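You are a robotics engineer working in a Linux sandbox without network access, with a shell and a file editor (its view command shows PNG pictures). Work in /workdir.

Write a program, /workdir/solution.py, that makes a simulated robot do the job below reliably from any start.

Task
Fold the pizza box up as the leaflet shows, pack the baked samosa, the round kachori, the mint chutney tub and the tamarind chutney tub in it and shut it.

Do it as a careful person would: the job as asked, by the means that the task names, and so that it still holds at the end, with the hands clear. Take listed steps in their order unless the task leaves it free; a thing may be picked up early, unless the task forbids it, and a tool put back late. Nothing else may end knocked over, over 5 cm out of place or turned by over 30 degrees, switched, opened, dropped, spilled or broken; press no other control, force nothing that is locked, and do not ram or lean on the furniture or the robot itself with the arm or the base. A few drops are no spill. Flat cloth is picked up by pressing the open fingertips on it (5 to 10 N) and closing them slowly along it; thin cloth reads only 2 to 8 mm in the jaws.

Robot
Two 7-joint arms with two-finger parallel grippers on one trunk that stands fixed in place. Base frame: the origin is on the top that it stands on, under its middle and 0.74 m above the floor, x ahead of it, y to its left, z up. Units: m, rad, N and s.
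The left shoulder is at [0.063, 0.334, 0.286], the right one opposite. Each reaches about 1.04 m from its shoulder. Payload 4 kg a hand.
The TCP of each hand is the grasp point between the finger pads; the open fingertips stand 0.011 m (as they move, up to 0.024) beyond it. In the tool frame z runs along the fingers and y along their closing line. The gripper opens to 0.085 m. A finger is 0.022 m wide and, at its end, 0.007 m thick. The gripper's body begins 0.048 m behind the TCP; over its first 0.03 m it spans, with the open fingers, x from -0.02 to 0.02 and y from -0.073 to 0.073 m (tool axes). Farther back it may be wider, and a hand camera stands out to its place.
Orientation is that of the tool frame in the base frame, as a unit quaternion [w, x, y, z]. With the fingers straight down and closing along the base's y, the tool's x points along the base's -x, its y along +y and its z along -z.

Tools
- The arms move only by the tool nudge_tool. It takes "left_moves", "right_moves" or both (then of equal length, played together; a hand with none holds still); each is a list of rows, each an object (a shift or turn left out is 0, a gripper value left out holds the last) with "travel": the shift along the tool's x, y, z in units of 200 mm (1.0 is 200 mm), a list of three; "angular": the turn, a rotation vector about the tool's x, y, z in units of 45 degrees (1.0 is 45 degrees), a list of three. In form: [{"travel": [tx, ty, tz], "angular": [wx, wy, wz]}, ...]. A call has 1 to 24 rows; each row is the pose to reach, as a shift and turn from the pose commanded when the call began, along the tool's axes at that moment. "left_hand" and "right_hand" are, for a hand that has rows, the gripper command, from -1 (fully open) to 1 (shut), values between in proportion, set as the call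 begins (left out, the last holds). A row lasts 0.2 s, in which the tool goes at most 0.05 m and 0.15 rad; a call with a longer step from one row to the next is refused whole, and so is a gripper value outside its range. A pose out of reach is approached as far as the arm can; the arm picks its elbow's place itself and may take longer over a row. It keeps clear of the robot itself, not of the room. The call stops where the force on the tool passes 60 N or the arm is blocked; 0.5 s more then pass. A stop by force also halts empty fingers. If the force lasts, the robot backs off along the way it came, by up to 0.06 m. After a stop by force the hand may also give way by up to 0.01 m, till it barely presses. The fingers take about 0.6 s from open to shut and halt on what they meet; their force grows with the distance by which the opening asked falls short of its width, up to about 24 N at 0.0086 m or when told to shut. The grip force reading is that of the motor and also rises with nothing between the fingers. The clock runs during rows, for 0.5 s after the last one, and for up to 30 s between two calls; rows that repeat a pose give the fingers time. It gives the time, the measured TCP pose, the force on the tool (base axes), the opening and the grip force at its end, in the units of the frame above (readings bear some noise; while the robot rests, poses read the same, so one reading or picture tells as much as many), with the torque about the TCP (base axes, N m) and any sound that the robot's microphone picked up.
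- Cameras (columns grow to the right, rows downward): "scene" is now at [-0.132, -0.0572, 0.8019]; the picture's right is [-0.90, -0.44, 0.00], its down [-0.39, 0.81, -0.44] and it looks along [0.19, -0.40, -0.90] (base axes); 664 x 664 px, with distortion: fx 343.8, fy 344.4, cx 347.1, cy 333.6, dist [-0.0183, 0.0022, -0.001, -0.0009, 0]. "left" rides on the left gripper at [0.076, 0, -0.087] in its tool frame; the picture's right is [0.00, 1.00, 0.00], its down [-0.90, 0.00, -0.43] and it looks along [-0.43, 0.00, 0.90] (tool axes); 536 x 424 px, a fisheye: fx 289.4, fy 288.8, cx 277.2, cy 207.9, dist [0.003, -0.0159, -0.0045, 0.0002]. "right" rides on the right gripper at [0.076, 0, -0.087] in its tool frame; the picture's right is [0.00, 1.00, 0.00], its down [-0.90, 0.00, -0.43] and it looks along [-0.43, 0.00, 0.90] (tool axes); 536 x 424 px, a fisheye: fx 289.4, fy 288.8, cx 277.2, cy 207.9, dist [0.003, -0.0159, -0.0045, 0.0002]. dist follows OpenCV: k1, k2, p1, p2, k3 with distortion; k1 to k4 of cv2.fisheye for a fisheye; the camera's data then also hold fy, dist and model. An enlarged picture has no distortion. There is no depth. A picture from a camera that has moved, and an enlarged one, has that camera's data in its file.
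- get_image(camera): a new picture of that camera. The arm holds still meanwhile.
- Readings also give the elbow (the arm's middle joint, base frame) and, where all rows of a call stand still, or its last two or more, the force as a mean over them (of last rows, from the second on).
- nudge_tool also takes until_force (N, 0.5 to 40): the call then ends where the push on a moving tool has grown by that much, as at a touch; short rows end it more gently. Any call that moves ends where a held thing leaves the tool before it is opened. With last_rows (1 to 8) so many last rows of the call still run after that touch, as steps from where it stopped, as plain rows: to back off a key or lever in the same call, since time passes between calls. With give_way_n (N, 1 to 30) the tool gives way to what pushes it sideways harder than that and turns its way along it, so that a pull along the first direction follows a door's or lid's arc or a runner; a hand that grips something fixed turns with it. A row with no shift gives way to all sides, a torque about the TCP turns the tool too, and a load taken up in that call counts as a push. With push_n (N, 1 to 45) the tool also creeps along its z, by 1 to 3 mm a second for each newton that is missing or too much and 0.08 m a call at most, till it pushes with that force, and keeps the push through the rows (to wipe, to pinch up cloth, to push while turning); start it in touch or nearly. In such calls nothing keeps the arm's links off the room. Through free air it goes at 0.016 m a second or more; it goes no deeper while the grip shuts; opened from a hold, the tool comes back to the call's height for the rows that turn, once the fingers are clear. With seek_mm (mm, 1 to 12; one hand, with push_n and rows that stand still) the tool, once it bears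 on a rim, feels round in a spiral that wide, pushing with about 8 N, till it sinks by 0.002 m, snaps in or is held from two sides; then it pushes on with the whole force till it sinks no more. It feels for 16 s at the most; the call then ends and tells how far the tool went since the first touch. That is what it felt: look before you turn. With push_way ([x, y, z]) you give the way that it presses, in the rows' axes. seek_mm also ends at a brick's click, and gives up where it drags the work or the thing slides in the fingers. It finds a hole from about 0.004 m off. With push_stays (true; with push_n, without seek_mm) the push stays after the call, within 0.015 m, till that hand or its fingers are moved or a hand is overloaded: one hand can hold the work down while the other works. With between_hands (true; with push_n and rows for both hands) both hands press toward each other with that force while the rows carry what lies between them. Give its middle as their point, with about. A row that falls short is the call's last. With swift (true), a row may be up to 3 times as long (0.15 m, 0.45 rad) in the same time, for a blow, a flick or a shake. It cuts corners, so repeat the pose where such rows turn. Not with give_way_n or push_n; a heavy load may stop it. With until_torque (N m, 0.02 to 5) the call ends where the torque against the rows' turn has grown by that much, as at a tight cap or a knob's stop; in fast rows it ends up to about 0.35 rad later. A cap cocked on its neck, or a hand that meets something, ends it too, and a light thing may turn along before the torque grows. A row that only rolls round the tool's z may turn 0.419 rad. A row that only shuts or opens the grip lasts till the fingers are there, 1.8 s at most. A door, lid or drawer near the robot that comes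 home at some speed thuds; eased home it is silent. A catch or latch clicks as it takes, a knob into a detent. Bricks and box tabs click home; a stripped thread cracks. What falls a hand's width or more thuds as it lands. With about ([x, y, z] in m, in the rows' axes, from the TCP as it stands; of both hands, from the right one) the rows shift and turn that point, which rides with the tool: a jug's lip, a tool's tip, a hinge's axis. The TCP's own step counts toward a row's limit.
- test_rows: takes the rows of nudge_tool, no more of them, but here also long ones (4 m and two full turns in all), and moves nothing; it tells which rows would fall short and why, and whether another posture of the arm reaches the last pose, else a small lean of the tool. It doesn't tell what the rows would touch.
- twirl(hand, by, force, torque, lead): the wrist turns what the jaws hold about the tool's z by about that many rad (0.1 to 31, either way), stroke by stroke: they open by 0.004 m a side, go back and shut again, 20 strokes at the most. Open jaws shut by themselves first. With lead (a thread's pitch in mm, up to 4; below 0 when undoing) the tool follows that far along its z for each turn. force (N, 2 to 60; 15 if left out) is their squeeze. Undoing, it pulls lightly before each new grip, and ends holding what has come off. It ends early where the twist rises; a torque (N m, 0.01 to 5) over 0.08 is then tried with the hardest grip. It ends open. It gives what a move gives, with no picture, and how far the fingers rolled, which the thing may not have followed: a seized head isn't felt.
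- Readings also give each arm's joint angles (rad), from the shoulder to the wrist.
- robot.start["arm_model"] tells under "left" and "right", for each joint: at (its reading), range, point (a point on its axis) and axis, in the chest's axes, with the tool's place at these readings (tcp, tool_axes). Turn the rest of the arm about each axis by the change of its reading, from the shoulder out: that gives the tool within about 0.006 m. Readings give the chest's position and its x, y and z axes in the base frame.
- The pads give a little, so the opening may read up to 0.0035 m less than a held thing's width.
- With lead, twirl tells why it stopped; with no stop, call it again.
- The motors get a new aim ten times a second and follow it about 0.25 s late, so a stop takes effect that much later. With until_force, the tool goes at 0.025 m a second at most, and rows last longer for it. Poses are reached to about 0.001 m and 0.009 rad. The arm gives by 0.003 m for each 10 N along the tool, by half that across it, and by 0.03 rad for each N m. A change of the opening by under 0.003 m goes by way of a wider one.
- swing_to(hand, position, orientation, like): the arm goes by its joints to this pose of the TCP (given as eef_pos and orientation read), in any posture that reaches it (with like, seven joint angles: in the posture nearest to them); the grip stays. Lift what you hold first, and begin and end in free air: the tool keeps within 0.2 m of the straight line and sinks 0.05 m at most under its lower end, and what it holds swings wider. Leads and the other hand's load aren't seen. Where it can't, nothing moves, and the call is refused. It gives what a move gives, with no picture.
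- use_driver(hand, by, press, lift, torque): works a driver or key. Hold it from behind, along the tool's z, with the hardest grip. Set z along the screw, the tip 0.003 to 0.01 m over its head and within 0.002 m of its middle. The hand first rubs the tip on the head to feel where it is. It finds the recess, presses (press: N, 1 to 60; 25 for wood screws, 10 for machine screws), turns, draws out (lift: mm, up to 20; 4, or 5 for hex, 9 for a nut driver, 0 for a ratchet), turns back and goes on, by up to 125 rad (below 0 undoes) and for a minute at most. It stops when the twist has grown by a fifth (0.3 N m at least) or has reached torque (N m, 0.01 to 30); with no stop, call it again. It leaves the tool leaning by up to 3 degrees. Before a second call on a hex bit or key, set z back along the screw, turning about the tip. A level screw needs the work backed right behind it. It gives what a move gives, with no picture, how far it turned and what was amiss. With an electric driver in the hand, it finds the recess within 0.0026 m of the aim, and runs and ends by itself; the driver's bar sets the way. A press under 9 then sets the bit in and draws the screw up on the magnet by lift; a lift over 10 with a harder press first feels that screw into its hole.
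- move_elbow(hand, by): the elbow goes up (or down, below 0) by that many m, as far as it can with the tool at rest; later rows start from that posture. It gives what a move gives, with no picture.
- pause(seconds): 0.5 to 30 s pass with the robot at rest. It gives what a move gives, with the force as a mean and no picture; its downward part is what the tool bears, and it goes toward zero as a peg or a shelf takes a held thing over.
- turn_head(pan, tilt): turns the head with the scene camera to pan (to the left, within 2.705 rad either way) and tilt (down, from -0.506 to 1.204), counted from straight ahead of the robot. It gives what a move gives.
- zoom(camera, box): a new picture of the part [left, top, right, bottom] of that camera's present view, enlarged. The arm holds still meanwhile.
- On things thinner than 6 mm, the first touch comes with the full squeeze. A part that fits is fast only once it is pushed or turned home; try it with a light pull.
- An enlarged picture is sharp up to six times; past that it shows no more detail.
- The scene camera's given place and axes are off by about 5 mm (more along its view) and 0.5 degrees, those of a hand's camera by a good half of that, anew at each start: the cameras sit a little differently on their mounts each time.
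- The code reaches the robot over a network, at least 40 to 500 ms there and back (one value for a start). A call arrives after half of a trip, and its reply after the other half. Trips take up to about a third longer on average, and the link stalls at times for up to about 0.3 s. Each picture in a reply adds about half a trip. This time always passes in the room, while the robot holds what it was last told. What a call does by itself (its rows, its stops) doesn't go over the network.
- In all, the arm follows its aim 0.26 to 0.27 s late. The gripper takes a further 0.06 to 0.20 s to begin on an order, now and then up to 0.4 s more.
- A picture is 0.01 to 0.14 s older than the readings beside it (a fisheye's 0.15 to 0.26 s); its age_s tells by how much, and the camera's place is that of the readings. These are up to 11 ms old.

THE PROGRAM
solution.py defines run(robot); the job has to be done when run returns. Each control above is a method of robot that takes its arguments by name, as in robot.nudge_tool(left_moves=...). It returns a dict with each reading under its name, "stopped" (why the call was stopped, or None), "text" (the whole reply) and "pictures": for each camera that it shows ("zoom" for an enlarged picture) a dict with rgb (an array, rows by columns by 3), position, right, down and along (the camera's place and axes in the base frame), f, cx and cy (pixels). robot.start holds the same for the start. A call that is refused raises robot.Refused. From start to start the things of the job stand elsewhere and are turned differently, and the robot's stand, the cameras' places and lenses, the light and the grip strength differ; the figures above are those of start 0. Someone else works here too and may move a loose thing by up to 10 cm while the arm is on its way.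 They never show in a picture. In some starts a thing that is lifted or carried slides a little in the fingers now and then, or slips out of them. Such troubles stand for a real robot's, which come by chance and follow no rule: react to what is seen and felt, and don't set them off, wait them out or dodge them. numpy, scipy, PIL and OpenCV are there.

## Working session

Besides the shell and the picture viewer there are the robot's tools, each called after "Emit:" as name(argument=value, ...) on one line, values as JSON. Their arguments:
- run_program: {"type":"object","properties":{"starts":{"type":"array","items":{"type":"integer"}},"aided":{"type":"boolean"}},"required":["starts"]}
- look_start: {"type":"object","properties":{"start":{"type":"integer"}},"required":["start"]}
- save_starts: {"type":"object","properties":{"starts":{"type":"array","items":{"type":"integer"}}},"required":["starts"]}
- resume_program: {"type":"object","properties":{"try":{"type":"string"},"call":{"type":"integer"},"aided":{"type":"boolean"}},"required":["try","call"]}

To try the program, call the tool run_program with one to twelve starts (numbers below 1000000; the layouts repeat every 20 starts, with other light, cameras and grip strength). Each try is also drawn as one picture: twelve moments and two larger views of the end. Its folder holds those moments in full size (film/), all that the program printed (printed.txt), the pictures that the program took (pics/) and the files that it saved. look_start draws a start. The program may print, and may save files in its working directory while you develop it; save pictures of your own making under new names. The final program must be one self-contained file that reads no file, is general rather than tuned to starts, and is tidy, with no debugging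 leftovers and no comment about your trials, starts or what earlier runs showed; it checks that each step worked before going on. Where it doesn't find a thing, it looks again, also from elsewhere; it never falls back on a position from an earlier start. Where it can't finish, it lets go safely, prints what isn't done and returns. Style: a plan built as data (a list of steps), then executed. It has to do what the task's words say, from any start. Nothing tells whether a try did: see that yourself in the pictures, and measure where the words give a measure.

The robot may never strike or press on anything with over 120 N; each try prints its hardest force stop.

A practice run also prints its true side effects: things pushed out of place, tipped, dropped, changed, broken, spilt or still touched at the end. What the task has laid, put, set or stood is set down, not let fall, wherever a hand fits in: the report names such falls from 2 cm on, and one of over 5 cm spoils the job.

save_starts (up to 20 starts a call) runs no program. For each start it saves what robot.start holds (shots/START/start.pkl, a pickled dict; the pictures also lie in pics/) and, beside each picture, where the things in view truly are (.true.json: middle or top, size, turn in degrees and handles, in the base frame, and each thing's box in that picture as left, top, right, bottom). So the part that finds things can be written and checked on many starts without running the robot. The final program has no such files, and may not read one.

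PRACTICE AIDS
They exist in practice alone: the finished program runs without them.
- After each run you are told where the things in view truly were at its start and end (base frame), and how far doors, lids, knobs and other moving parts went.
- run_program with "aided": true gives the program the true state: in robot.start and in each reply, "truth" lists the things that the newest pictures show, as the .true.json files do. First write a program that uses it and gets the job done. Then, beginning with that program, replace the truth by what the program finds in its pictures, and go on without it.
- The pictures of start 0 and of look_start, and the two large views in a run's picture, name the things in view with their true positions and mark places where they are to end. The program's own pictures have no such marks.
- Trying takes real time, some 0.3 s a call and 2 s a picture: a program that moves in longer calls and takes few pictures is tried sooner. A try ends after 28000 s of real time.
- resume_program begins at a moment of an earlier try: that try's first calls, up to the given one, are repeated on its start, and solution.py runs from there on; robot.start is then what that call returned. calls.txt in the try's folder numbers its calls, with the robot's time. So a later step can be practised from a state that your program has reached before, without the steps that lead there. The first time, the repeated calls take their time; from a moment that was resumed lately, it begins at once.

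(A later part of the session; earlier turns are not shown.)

```bash
cd /workdir/dev; wc -l src/*; cat src/00_head.py src/10_arm.py
```

```text
   110 src/00_head.py
   203 src/10_arm.py
    90 src/20_box.py
   222 src/30_photo.py
   189 src/40_scene.py
   153 src/50_plan.py
   462 src/60_folds.py
   213 src/70_schedule.py
   342 src/80_job.py
  1984 total
"""Fold a flat pizza box as its leaflet shows, pack four snacks in it and shut it.

Lengths are in metres, forces in newtons, and angles in degrees unless a name says otherwise.
"""
import functools
import itertools
from collections import namedtuple

import cv2
import numpy as np
from numpy.linalg import inv, norm
from scipy import ndimage
from scipy.spatial.distance import cdist
from scipy.spatial.transform import Rotation

HANDS = ("left", "right")
OTHER = {"left": "right", "right": "left"}


class Failed(Exception):
    """A step could not be done."""


# ---------------------------------------------------------------- poses

def frame(rotation=np.eye(3), origin=(0, 0, 0)):
    pose = np.eye(4)
    pose[:3, :3], pose[:3, 3] = rotation, origin
    return pose


def shift(x=0.0, y=0.0, z=0.0):
    return frame(origin=(x, y, z))


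def sin(angle):
    return np.sin(np.radians(angle))


def cos(angle):
    return np.cos(np.radians(angle))


def rx(a):
    return frame([[1, 0, 0], [0, cos(a), -sin(a)], [0, sin(a), cos(a)]])


def ry(a):
    return frame([[cos(a), 0, sin(a)], [0, 1, 0], [-sin(a), 0, cos(a)]])


def rz(a):
    return frame([[cos(a), -sin(a), 0], [sin(a), cos(a), 0], [0, 0, 1]])


def turn_of(vector):
    return Rotation.from_rotvec(vector).as_matrix()


def vector_of(rotation):
    return Rotation.from_matrix(rotation).as_rotvec()


def place(pose, points):
    return np.asarray(points, float) @ pose[:3, :3].T + pose[:3, 3]


def heading(pose):
    return np.degrees(np.arctan2(pose[1, 0], pose[0, 0]))


def wrap(angle):
    return (angle + 180) % 360 - 180


def unit(vectors):
    return vectors / np.maximum(norm(vectors, axis=-1, keepdims=True), 1e-9)


DOWN = frame(np.diag([-1.0, 1.0, -1.0]))


def lean_and_yaw(pose):
    """Split a tool's orientation into its lean off the vertical (a rotation vector) and its yaw."""
    along = pose[:3, 2]
    lean = unit(np.cross([0, 0, -1.0], along)) * np.arccos(np.clip(-along[2], -1, 1))
    return lean, heading(turn_of(-lean) @ pose[:3, :3] @ DOWN[:3, :3])


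def line(start, goal, stride=0.046, turns=0):
    """Poses from start (left out) to goal, a row apart; turns adds whole turns of yaw."""
    (lean0, yaw0), (lean1, yaw1) = lean_and_yaw(start), lean_and_yaw(goal)
    spin = wrap(yaw1 - yaw0) + 360 * turns
    travel = goal[:3, 3] - start[:3, 3]
    count = int(np.ceil(max(norm(travel) / stride, (norm(lean1 - lean0) + abs(np.radians(spin))) / 0.14, 0.5)))
    return [frame(turn_of(lean0 + s * (lean1 - lean0)), start[:3, 3] + s * travel) @ rz(yaw0 + s * spin) @ DOWN
            for s in np.arange(1, count + 1) / count]


def through(start, poses, stride=0.046):
    rows = [start]
    for pose in poses:
        rows += line(rows[-1], pose, stride)
    return rows[1:]


def raised(pose, by):
    return shift(z=by) @ pose


# ---------------------------------------------------------------- the arms

OPEN = 0.085                     # widest opening of the jaws
PAD_HALF, PAD_THICK = 0.011, 0.0075
STIFFNESS = 1900.0               # N/m with which a fingertip resists being pushed off its aim
TRUNK = np.array([(0, 0, 0.03, 0.055), (0.02, 0, 0.1, 0.05)] + [(-0.03 - 0.07 * z, 0, z, 0.055) for z in np.arange(0.08, 0.9, 0.05)])


def tip_length(width):
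    """How far the fingertips stand beyond the TCP at this opening."""
    return np.sqrt(0.059 ** 2 - (width / 2 - 0.005) ** 2) - 0.0348


def hand_balls(width):
    """The hand as balls (x, y, z, radius) in the tool frame. The first four are the pads."""
    tip, half = tip_length(width), width / 2
    pairs = [(0, half + 0.004, tip - 0.011, 0.010), (0, half + 0.007, tip - 0.028, 0.012),
             (0, half + 0.008, tip - 0.050, 0.017), (0, half + 0.026, tip - 0.052, 0.015),
             (0, 0.045 + half / 2.6, tip - 0.076, 0.016), (0, 0.020, -0.068, 0.023),
             (0, 0.050, -0.085, 0.018), (0.045, 0.025, -0.165, 0.030)]
    singles = [(0, 0, -0.100, 0.040), (0.076, 0, -0.095, 0.021), (0.050, 0, -0.115, 0.020),
               (0, 0, -0.135, 0.041), (0, 0, -0.175, 0.043), (0, 0, -0.22, 0.045), (0, 0, -0.265, 0.050)]
    return np.array([(x, s * y, z, r) for x, y, z, r in pairs for s in (1, -1)] + singles)


def hand_at(poses, width):
    """The middles of the hand's balls at these poses (..., 4, 4), as (..., b, 3)."""
    return hand_balls(width)[:, :3] @ poses[..., :3, :3].swapaxes(-1, -2) + poses[..., None, :3, 3]


def tips(poses):
    return poses[..., :3, 3] + tip_length(0) * poses[..., :3, 2]


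def gaps(balls, others):
    """Least gap between every set of balls (n, a, 4) and every other one (m, b, 4), as (n, m)."""
    a, b = balls.reshape(-1, 4).astype(np.float32), others.reshape(-1, 4).astype(np.float32)
    square = (a[:, :3] ** 2).sum(1)[:, None] + (b[:, :3] ** 2).sum(1) - 2 * a[:, :3] @ b[:, :3].T
    gap = np.sqrt(np.maximum(square, 0)) - a[:, 3:] - b[:, 3]
    return gap.reshape(len(balls), -1, len(b)).min(1).reshape(len(balls), len(others), -1).min(2)


class Arm:
    """Kinematics and bulk of one arm. All methods work on whole arrays of postures or poses."""

    def __init__(self, model, chest):
        self.at, self.limits = np.array(model["at"]), np.array(model["range"])
        self.points = place(chest, model["point"])
        self.axes = unit(np.array(model["axis"]) @ chest[:3, :3].T)
        self.tool = chest @ frame(np.array(model["tool_axes"]).T, model["tcp"])
        self.shoulder = np.r_[self.points[0, :2], self.points[1, 2]]
        self.upper, self.fore = norm(self.points[3] - self.points[1]), norm(self.points[5] - self.points[3])
        self.hand = norm(self.tool[:3, 3] - self.points[5])
        self.wrist_axis = unit(np.cross(self.points[5] - self.points[3], self.tool[:3, 2])) @ self.tool[:3, :3]
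        self.stub = np.array([np.r_[self.shoulder - (0, 0, drop), radius]
                              for drop, radius in [(0, 0.062)] + [(drop, 0.052) for drop in np.arange(0.05, 0.3, 0.04)]])

    def forward(self, joints):
        """Tool poses, joint points and joint axes for postures (n, 7)."""
        pose = np.tile(np.eye(4), (len(joints), 1, 1))
        points, axes = np.empty((2, len(joints), 7, 3))
        for i, (point, axis) in enumerate(zip(self.points, self.axes)):
            points[:, i], axes[:, i] = pose[:, :3, :3] @ point + pose[:, :3, 3], pose[:, :3, :3] @ axis
            cross, angle = np.cross(np.eye(3), axis), (joints[:, i] - self.at[i])[:, None, None]
            step = np.tile(np.eye(4), (len(joints), 1, 1))
            step[:, :3, :3] += np.sin(angle) * cross + (1 - np.cos(angle)) * cross @ cross
            step[:, :3, 3] = point - step[:, :3, :3] @ point
            pose = pose @ step
        return pose @ self.tool, points, axes

    def follow(self, joints, paths, lifting=()):
        """Predict the least joint motion along paths (n, k, 4, 4): postures, elbows and the misses.

        In the rows listed under lifting, the elbow also goes up.
        """
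        joints = np.tile(joints, (len(paths), 1))
        postures, elbows, misses = [], [], []
        for row, goal in enumerate(paths.swapaxes(0, 1)):
            for attempt in range(4):
                pose, points, axes = self.forward(joints)
                error = np.c_[goal[:, :3, 3] - pose[:, :3, 3],
                              np.cross(pose[:, :3, :3], goal[:, :3, :3], axis=1).sum(2) / 2]
                if attempt < 3:
                    columns = np.concatenate([np.cross(axes, pose[:, None, :3, 3] - points), axes], 2)
                    inverse = columns @ inv(columns.swapaxes(1, 2) @ columns + 1e-4 * np.eye(6))
                    change = inverse @ error[..., None]
                    if row in lifting and attempt == 0:
                        rise = np.cross(axes, points[:, 3:4] - points)[..., 2:] * (np.arange(7) < 3)[:, None]
                        rise = rise - inverse @ (columns.swapaxes(1, 2) @ rise)
                        change += rise * np.minimum(10, 0.25 / (np.abs(rise).max(1, keepdims=True) + 1e-9))
                    joints = np.clip(joints + np.clip(change[..., 0], -0.25, 0.25), *self.limits.T)
            postures.append(joints)
            elbows.append(points[:, 3])
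            misses.append(norm(error * (1, 1, 1, 0.2, 0.2, 0.2), axis=1))
        return np.stack(postures, 1), np.stack(elbows, 1), np.stack(misses, 1)

    def elbow_up(self, poses):
        """The highest elbow for each tool pose of paths (..., k, 4, 4), and how much reach is to spare there."""
        reach = poses[..., :3, 3] - self.hand * poses[..., :3, 2] - self.shoulder
        length, along = norm(reach, axis=-1, keepdims=True), unit(reach)
        foot = np.clip((length ** 2 + self.upper ** 2 - self.fore ** 2) / (2 * length), -self.upper, self.upper)
        elbow = foot * along + np.sqrt(self.upper ** 2 - foot ** 2) * unit((0, 0, 1) - along * along[..., 2:])
        nearest = np.sqrt(self.upper ** 2 + self.fore ** 2 + 2 * self.upper * self.fore * np.cos(self.limits[3, 1]))
        bend = np.arccos(np.clip((unit(reach - elbow) * poses[..., :3, 2]).sum(-1), -1, 1))
        wrist_axis = (np.cross(reach - elbow, poses[..., :3, 2])[..., None] * poses[..., :3, :3]).sum(-2)
        roll = np.arctan2(np.cross(wrist_axis, self.wrist_axis)[..., 2], wrist_axis @ self.wrist_axis)
        roll = np.unwrap((self.at[6] + roll * (self.axes[6] @ self.tool[:3, 2]) + np.pi) % (2 * np.pi) - np.pi)
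        spare = np.minimum.reduce([length[..., 0] - nearest, self.upper + self.fore - 0.01 - length[..., 0],
                                   0.1 * (self.limits[5, 1] - bend), 0.1 * (bend - 0.2), norm(reach[..., :2], axis=-1) - 0.15,
                                   0.06 * (self.limits[6, 1] - 0.13 - np.abs(roll))])
        return self.shoulder + elbow, spare

    def balls(self, poses, elbows, width):
        """The hand, forearm and upper arm as balls (..., b, 4)."""
        wrists = poses[..., :3, 3] - self.hand * poses[..., :3, 2]
        centres = [hand_at(poses, width)]
        for start, end, count in ((wrists, elbows, 6), (elbows, self.shoulder, 7)):
            centres.append(start[..., None, :] + (np.arange(count) / count)[:, None] * (end - start)[..., None, :])
        centres = np.concatenate(centres, -2)
        radii = np.r_[hand_balls(width)[:, 3], 0.055, 0.048, 0.045, 0.045, 0.048, 0.055, 0.062, 0.055, [0.05] * 5]
        return np.concatenate([centres, np.broadcast_to(radii[:, None], centres.shape[:-1] + (1,))], -1)


def rows_from(start, poses):
    return [dict(travel=(step[:3, 3] / 0.2).tolist(), angular=(vector_of(step[:3, :3]) / (np.pi / 4)).tolist())
            for step in inv(start) @ np.array(poses)]


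class Rig:
    """The robot behind poses in the base frame. It keeps track of where each hand was told to be."""

    def __init__(self, robot):
        self.robot, self.reading = robot, robot.start
        chest = frame(np.array(robot.start["chest axes"]).T, robot.start["chest position"])
        self.arms = {hand: Arm(robot.start["arm_model"][hand], chest) for hand in HANDS}
        self.aim = {hand: self.pose(hand) for hand in HANDS}
        self.heard, self.laden = "", None

    def pose(self, hand):
        w, x, y, z = self.reading[hand + "_orientation"]
        return frame(Rotation.from_quat([x, y, z, w]).as_matrix(), self.reading[hand + "_eef_pos"])

    def force(self, hand):
        return np.array(self.reading[hand + "_ft_force"])

    def opening(self, hand):
        return self.reading[hand + "_grip_width"]

    def squeezing(self, hand):
        return self.opening(hand) > 0.001 and self.reading[hand + "_finger_force"] > 8

    def joints(self, hand):
        return np.array(self.reading[hand + "_joint angles"])

    def elbow(self, hand):
        return self.arms[hand].forward(self.joints(hand)[None])[1][0, 3]

    def balls(self, hand):
        return self.arms[hand].balls(self.pose(hand), self.elbow(hand), self.opening(hand))

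    def call(self, tool, **arguments):
        self.reading = getattr(self.robot, tool)(**arguments)
        self.heard += "".join(text for text in self.reading["text"].splitlines() if "click" in text)
        return self.reading["stopped"]

    def move(self, hand, poses, width=None, stride=0.046, **options):
        """Go through the poses; returns why the hand stopped early, or None."""
        rows = through(self.aim[hand], poses, stride)
        if width is not None:
            options[hand + "_hand"] = float(np.clip(1 - 2 * width / OPEN, -1, 1))
        for part in np.array_split(np.array(rows), (len(rows) + 23) // 24):
            options[hand + "_moves"] = rows_from(self.aim[hand], part)
            stopped = self.call("nudge_tool", **options) or ("out of reach" if "out of reach" in self.reading["text"] else None)
            options.pop(hand + "_hand", None)
            if not stopped:
                self.aim[hand] = part[-1]
            elif "row's line" in stopped:
                fine = np.array(through(self.aim[hand], part, 0.0002))
                self.aim[hand] = fine[np.argmin(norm(fine[:, :3, 3] - self.pose(hand)[:3, 3], axis=1))]
                return stopped
            else:
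                slack = HANDS if "its limit" in stopped or "blocked" in stopped else [hand]
                self.aim.update({either: self.pose(either) for either in slack})
                return stopped
        return None

    def go(self, hand, poses, width=None, stride=0.046):
        """A move that has to arrive. Card that springs out of the jaws on the way is no reason to stop."""
        stopped = self.move(hand, poses, width, stride)
        if stopped and "left the tool" in stopped and self.laden != hand:
            stopped = self.move(hand, poses[-1:], width, stride)
        if stopped:
            raise Failed(f"the {hand} hand did not arrive: {stopped}")

    def touch(self, hand, goal, force):
        """Feel towards the goal; tells whether something was met."""
        stopped = self.move(hand, [goal], stride=0.005, until_force=force)
        if stopped and "as was asked" not in stopped:
            raise Failed(f"the {hand} hand did not arrive: {stopped}")
        return bool(stopped)

    def picture(self, camera):
        return self.robot.get_image(camera=camera)["pictures"][camera]
```

```bash
cd /workdir/dev; cat src/20_box.py src/30_photo.py
```

```text
# ---------------------------------------------------------------- the box
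# The box's frame lies on the counter under the floor's middle, with y towards the lid. A panel's
# frame lies in the middle of its crease, with x out to its free edge and z out of its inner face.

CARD = 0.003
Panel = namedtuple("Panel", "parent crease outline")


def mirrored(*corners):
    return np.array(list(corners) + [(x, -y) for x, y in reversed(corners)])


def make_panels():
    ear = np.array([(0, -0.023), (0.058, -0.023), (0.058, 0.012), (0.042, 0.023), (0, 0.023)])
    wing = np.array([(0, -0.084), (0.0424, -0.068), (0.0424, 0.037), (0.036, 0.053), (0.026, 0.067), (0, 0.085)])
    panels = {
        "floor": Panel(None, shift(z=CARD / 2), mirrored((-0.0915, 0.0965), (0.0915, 0.0965))),
        "front wall": Panel("floor", shift(y=-0.0965) @ rz(-90), mirrored((0, 0.0915), (0.051, 0.0915))),
        "wall top": Panel("front wall", shift(0.051), mirrored((0, 0.088), (0.0067, 0.088))),
        "inner wall": Panel("wall top", shift(0.0067), mirrored((0, 0.088), (0.0485, 0.0855))),
        "back wall": Panel("floor", shift(y=0.0965) @ rz(90), mirrored((0, 0.0915), (0.0512, 0.0915))),
        "lid": Panel("back wall", shift(0.0512), mirrored((0, 0.087), (0.1826, 0.087))),
        "flap": Panel("lid", shift(0.1826), mirrored((0, 0.0826), (0.043, 0.0706))),
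    }
    for name, s in (("right", 1), ("left", -1)):
        side = name + " side"
        panels[side] = Panel("floor", shift(s * 0.0915) @ rz(90 - s * 90), mirrored((0, 0.0935), (0.050, 0.0935)))
        for end, e in (("front", -s), ("back", s)):
            panels[f"{name} {end} ear"] = Panel(side, shift(0.025, e * 0.0935) @ rz(e * 90), ear * (1, -e))
        panels[name + " wing"] = Panel("lid", shift(0.0913, -s * 0.087) @ rz(-s * 90), wing * (1, -s))
    return panels


PANELS = make_panels()
FRONT_STRIP = ("front wall", "wall top", "inner wall")
LID_STRIP = ("back wall", "lid", "flap", "left wing", "right wing")


def length_of(name):
    return PANELS[name].outline[:, 0].max()


def spread_over(outline, spacing):
    (x0, y0), (x1, y1) = outline.min(0), outline.max(0)
    return np.array([(x, y, 0) for x in np.linspace(x0, x1, int((x1 - x0) / spacing) + 2)
                     for y in np.linspace(y0, y1, int((y1 - y0) / spacing) + 2)])


BULK = [spread_over(panel.outline, 0.04) for panel in PANELS.values()]


class Box:
    """Where the box lies and how far each panel is folded."""

    def __init__(self, pose, angles=()):
        self.pose, self.angles = pose, {**dict.fromkeys(PANELS, 0.0), **dict(angles)}

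    def folded(self, angles):
        return Box(self.pose, {**self.angles, **angles})

    def moved(self, motion):
        return Box(motion @ self.pose, self.angles)

    def panels(self):
        poses = {None: self.pose}
        for name, panel in PANELS.items():
            poses[name] = poses[panel.parent] @ panel.crease @ ry(-self.angles[name])
        return {name: poses[name] for name in PANELS}

    def crease(self, name):
        """The panel's frame as it would be if it were not folded."""
        return self.panels()[name] @ ry(self.angles[name])

    def points(self):
        return np.concatenate([place(pose, bulk) for pose, bulk in zip(self.panels().values(), BULK)])

    def shape(self):
        """The box's points in its own frame."""
        return place(inv(self.pose), self.points())

    def distance(self, points, skip=()):
        nearest = np.full(points.shape[:-1], np.inf)
        for name, pose in self.panels().items():
            if name not in skip:
                local, outline = place(inv(pose), points), PANELS[name].outline
                beyond = local[..., :2] - np.clip(local[..., :2], outline.min(0), outline.max(0))
                nearest = np.minimum(nearest, np.sqrt((beyond ** 2).sum(-1) + local[..., 2] ** 2) - CARD / 2)
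        return nearest


# ---------------------------------------------------------------- pictures

def circle(count):
    angles = np.linspace(0, 360, count, endpoint=False)
    return np.c_[cos(angles), sin(angles)]


def nudged(values):
    """The pose that six small numbers stand for: a shift and a rotation vector."""
    return frame(turn_of(values[3:]), values[:3])


def paint(mask, polygons):
    for corners in polygons:
        cv2.fillPoly(mask, [np.round(np.clip(corners, -2000, 2000) * 8).astype(np.int32)], 1, shift=3)
    return mask


class Photo:
    """A picture with its geometry. Its colours are told by how they differ from the counter's grey."""

    def __init__(self, picture, camera, robot, fix):
        self.camera, self.fix, self.rgb = camera, fix, picture["rgb"].astype(np.float32) + 4
        self.mount = frame(np.array([picture[axis] for axis in ("right", "down", "along")]).T, picture["position"])
        self.focal, self.centre = np.array([picture["f"], picture["fy"]]), np.array([picture["cx"], picture["cy"]])
        self.bend, self.fisheye = picture["dist"], picture["model"] == "fisheye"
        self.open = ~self.cover(robot + (0, 0, 0, 0.005))

    def project(self, points, fix=None):
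        seen, k = place(inv(self.mount @ nudged(self.fix if fix is None else fix)), points), self.bend
        if self.fisheye:
            angle = np.arctan2(norm(seen[..., :2], axis=-1), seen[..., 2])
            scale = angle * np.polyval(np.r_[k[::-1], 1], np.minimum(angle, 1.3) ** 2)
            return self.centre + self.focal * unit(seen[..., :2]) * scale[..., None]
        flat = seen[..., :2] / np.maximum(seen[..., 2:], 1e-3)
        square = np.minimum((flat ** 2).sum(-1, keepdims=True), 3)
        slant = np.array([k[3], k[2]])
        scale = np.polyval([k[4], k[1], k[0], 1], square) + 2 * np.clip(flat @ slant, -0.01, 0.01)[..., None]
        return self.centre + self.focal * (flat * scale + slant * square)

    def cover(self, balls):
        """The pixels that these balls cover."""
        rays = balls[:, :3] - self.mount[:3, 3]
        ratio = balls[:, 3] / norm(rays, axis=1)
        ahead = (ratio < 0.8) & (unit(rays) @ self.mount[:3, 2] > 0.2)
        rays, spread = unit(rays[ahead]), np.tan(np.arcsin(ratio[ahead]))
        across = unit(np.cross(rays, self.mount[:3, 1]))
        rims = rays[:, None] + spread[:, None, None] * circle(14) @ np.stack([across, np.cross(rays, across)], 1)
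        return paint(np.zeros(self.rgb.shape[:2], np.uint8), self.project(self.mount[:3, 3] + rims)) > 0

    def sample(self, layer, pixels):
        """The layer's values at these pixels; 0 outside the picture."""
        spots = np.clip(pixels, -9, 9999).astype(np.float32).reshape(-1, 2)
        rows = np.resize(spots, (len(spots) // 1024 + 1, 1024, 2))
        values = cv2.remap(np.float32(layer), rows, None, cv2.INTER_LINEAR)
        return values.reshape((-1,) + layer.shape[2:])[:len(spots)].reshape(pixels.shape[:-1] + layer.shape[2:])

    def at(self, points, *layers):
        pixels = self.project(points)
        return [self.sample(getattr(self, layer), pixels) for layer in layers]

    def develop(self, grey):
        """Work out the colour layers, given the counter's colour in this camera."""
        self.chroma = (self.rgb / grey) @ np.float32([1, 0, -1])
        red, green, blue = np.log(cv2.GaussianBlur(self.rgb, (0, 0), 0.8) / np.float32(grey)).transpose(2, 0, 1)
        self.warmth, self.green, self.light = red - blue, green - (red + blue) / 2, (red + green + blue) / 3
        self.open &= self.light > -1.5
        neutral = self.open & (np.abs(self.green) < 0.07) & (self.warmth > -0.07)
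        self.counter = neutral & (self.warmth < 0.045) & (np.abs(self.light + 0.15) < 0.5)
        self.dull = neutral & (self.warmth < 0.22) & (self.light < 0.25)
        self.plain = self.open & (self.warmth < 0.22)
        self.card = self.open & ~self.plain & (self.warmth < 1.0) & (np.abs(self.green - 0.15 * self.warmth) < 0.08)
        self.pastry = self.open & (self.warmth > 0.66) & (np.abs(self.green - 0.2 * self.warmth) < 0.11)
        self.evidence = self.card.astype(np.int8) - self.plain
        return self


# ---------------------------------------------------------------- fitting the box to pictures

def rim_of(outline, spacing):
    """Points round an outline (x, y, 0), and the direction of the outline at each."""
    points, tangents = [], []
    for start, end in zip(outline, np.roll(outline, -1, 0)):
        count = int(np.ceil(norm(end - start) / spacing))
        points += [np.r_[start + (end - start) * i / count, 0] for i in range(count)]
        tangents += [np.r_[unit(end - start), 0]] * count
    return np.array(points), np.array(tangents)


DOUBT = 60                       # pixels by which an unlikely outcome has to fit better to be believed
BORDERS = [rim_of(panel.outline, 0.03)[0] for panel in PANELS.values()]
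RIMS = [rim_of(panel.outline, 0.006) for panel in PANELS.values()]
RIM_PANEL = np.concatenate([[i] * len(points) for i, (points, _) in enumerate(RIMS)])
RIM_POINT, RIM_TANGENT = map(np.concatenate, zip(*RIMS))


def on_panels(box, panels, points):
    poses = np.array(list(box.panels().values()))[panels]
    return np.einsum("nij,...nj->...ni", poses[:, :3, :3], points) + poses[:, :3, 3]


def silhouette(photo, box, faces=(0,)):
    corners = [place(pose, border + (0, 0, z)) for pose, border in zip(box.panels().values(), BORDERS) for z in faces]
    polygons = np.split(photo.project(np.concatenate(corners)), np.cumsum([len(c) for c in corners])[:-1])
    return paint(np.zeros(photo.rgb.shape[:2], np.uint8), polygons)


def overlap(photos, box):
    """Pixels of card less pixels of background that the box would cover."""
    return sum(int((silhouette(photo, box) * photo.evidence).sum()) for photo in photos)


def find_edges(photo, box, reach):
    """Match the box's outline with edges within reach pixels of it.

    Returns the matched points (panel, place on it), their pixels and normals, and how many were sought.
    """
    sides = RIM_POINT + RIM_TANGENT * 0.002 + np.array([[(0, 0, -CARD / 2)], [(0, 0, CARD / 2)]])
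    faces = photo.project(on_panels(box, RIM_PANEL, sides))
    along = unit(photo.project(on_panels(box, RIM_PANEL, sides[0] + RIM_TANGENT * 0.001)) - faces[0])
    normals = np.r_[along[:, ::-1] * (1, -1), along[:, ::-1] * (-1, 1)]
    index = np.tile(np.arange(len(along)), 2)
    face = np.argmax((faces[:, index] * normals).sum(-1), axis=0)
    pixels, covered = faces[face, index], silhouette(photo, box, (-CARD / 2, CARD / 2))
    outer = np.flatnonzero((photo.sample(covered, pixels + normals * np.array([[[2.0]], [[5.0]]])).max(0) < 0.3)
                           & (photo.sample(photo.open, pixels + normals * np.array([[[-3.0]], [[4.0]]])).min(0) > 0.9))
    steps = np.arange(-reach - 1, reach + 1.1, 0.5)
    lines = pixels[outer, None] + normals[outer, None] * steps[:, None]
    out = normals[outer, None]
    drop = photo.sample(photo.chroma, lines - out) - photo.sample(photo.chroma, lines + out)
    valid = (photo.sample(photo.card, lines - 2 * out) > 0.5) & (photo.sample(photo.plain, lines + 3 * out) > 0.5)
    best = np.argmax(np.where(valid, drop, 0)[:, 2:-2], axis=1) + 2
    rows = np.arange(len(outer))
    near = np.maximum(drop[rows[:, None], best[:, None] + np.arange(-2, 3)], 1e-6) ** 2
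    offset = steps[best] + near @ np.arange(-1, 1.1, 0.5) / near.sum(1)
    good = valid[rows, best] & (drop[rows, best] > 0.04)
    hits = outer[good]
    return (RIM_PANEL[index[hits]], sides[face[hits], index[hits]],
            pixels[hits] + normals[hits] * offset[good, None], normals[hits], len(outer))


def refine(photos, box, loose, calibrate=False):
    """Fit the box's place and the loose creases (name: doubt in degrees) to its outline in the photos.

    With calibrate, the cameras' mounts are fitted as well.
    """
    fixes = {photo.camera: photo.fix for photo in photos} if calibrate else {}
    doubts = np.r_[0.05, 0.05, 20, list(loose.values()), ([0.003] * 3 + [0.005] * 3) * len(fixes)]

    def unpack(values):
        values = values * doubts
        angles = {name: box.angles[name] + change for name, change in zip(loose, values[3:])}
        mounts = dict(zip(fixes, values[3 + len(loose):].reshape(-1, 6)))
        return Box(box.pose @ shift(*values[:2]) @ rz(values[2]), {**box.angles, **angles}), mounts

    def misfit(values, matches):
        trial, mounts = unpack(values)
        misses = [((photo.project(on_panels(trial, panels, points), mounts.get(photo.camera)) - pixels) * normals).sum(1)
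                  for photo, (panels, points, pixels, normals, _) in zip(photos, matches)]
        return np.concatenate(misses)

    values = np.zeros(len(doubts))
    for reach, slack in ((10, 3), (6, 1.5), (3, 0.7)):
        matches = [find_edges(photo, unpack(values)[0], reach) for photo in photos]
        for _ in range(3):
            misses = misfit(values, matches)
            slopes = np.array([misfit(values + step, matches) - misses for step in 1e-3 * np.eye(len(values))]) / 1e-3
            weighted = slopes / (1 + (misses / slack) ** 2)
            values = values - np.linalg.solve(weighted @ slopes.T + np.eye(len(values)), weighted @ misses + values)
        for camera, mount in unpack(values)[1].items():
            fixes[camera][:] = mount
    return unpack(values)[0]


def agreement(photos, box, reach=3):
    """The share of the box's outline that the photos show where it should be."""
    matches = [find_edges(photo, box, reach) for photo in photos]
    return sum(len(match[0]) for match in matches) / max(sum(match[-1] for match in matches), 1)


def slide_to_fit(photos, box, stride, creases=()):
    """Shift, turn and fold the box, in ever smaller strides, to where it covers the most card."""
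    best = overlap(photos, box)
    while stride > 0.003:
        trials = []
        for s in (stride, -stride):
            swivel = shift(y=0.08) @ rz(300 * s) @ shift(y=-0.08)
            trials += [Box(box.pose @ move, box.angles) for move in (shift(x=s), shift(y=s), swivel)]
            trials += [box.folded({name: max(0, box.angles[name] + 500 * s)}) for name in creases]
        scores = [overlap(photos, trial) for trial in trials]
        if max(scores) > best:
            best, box = max(scores), trials[np.argmax(scores)]
        else:
            stride /= 2
    return box


def fit_box(photos, box, outcomes=({},)):
    """The box as the photos show it, starting from each of the outcomes (the first is the likeliest)."""
    def swinging(state):
        return ["back wall", "lid"] if 3 < state.angles["back wall"] + state.angles["lid"] < 170 else []

    states = [box.folded(outcome) for outcome in outcomes]
    likeliest = max(states, key=lambda state: overlap(photos, state))
    stride = 0.012 if agreement(photos, likeliest, 6) > 0.6 else 0.048
    placed = slide_to_fit(photos, likeliest, stride, swinging(likeliest))
    fits = []
    for outcome in outcomes:
        state = placed.folded(outcome)
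        state = slide_to_fit(photos, state, 0.012, swinging(state))
        loose = {name: 6 if name in outcome or name in LID_STRIP else 3
                 for name, angle in state.angles.items() if angle not in (0, 90)}
        fits.append(refine(photos, state, loose))
    return max(fits, key=lambda fit: overlap(photos, fit) + DOUBT * (fit is fits[0]))


def has_moved(photo, box, hidden):
    """Whether the photo shows background where the box should be, apart from what the hidden balls cover."""
    inside = ndimage.binary_erosion(silhouette(photo, box), iterations=14, border_value=1) & photo.open & ~photo.cover(hidden)
    return (inside & photo.plain).sum() > 300 + 0.01 * inside.sum()
```

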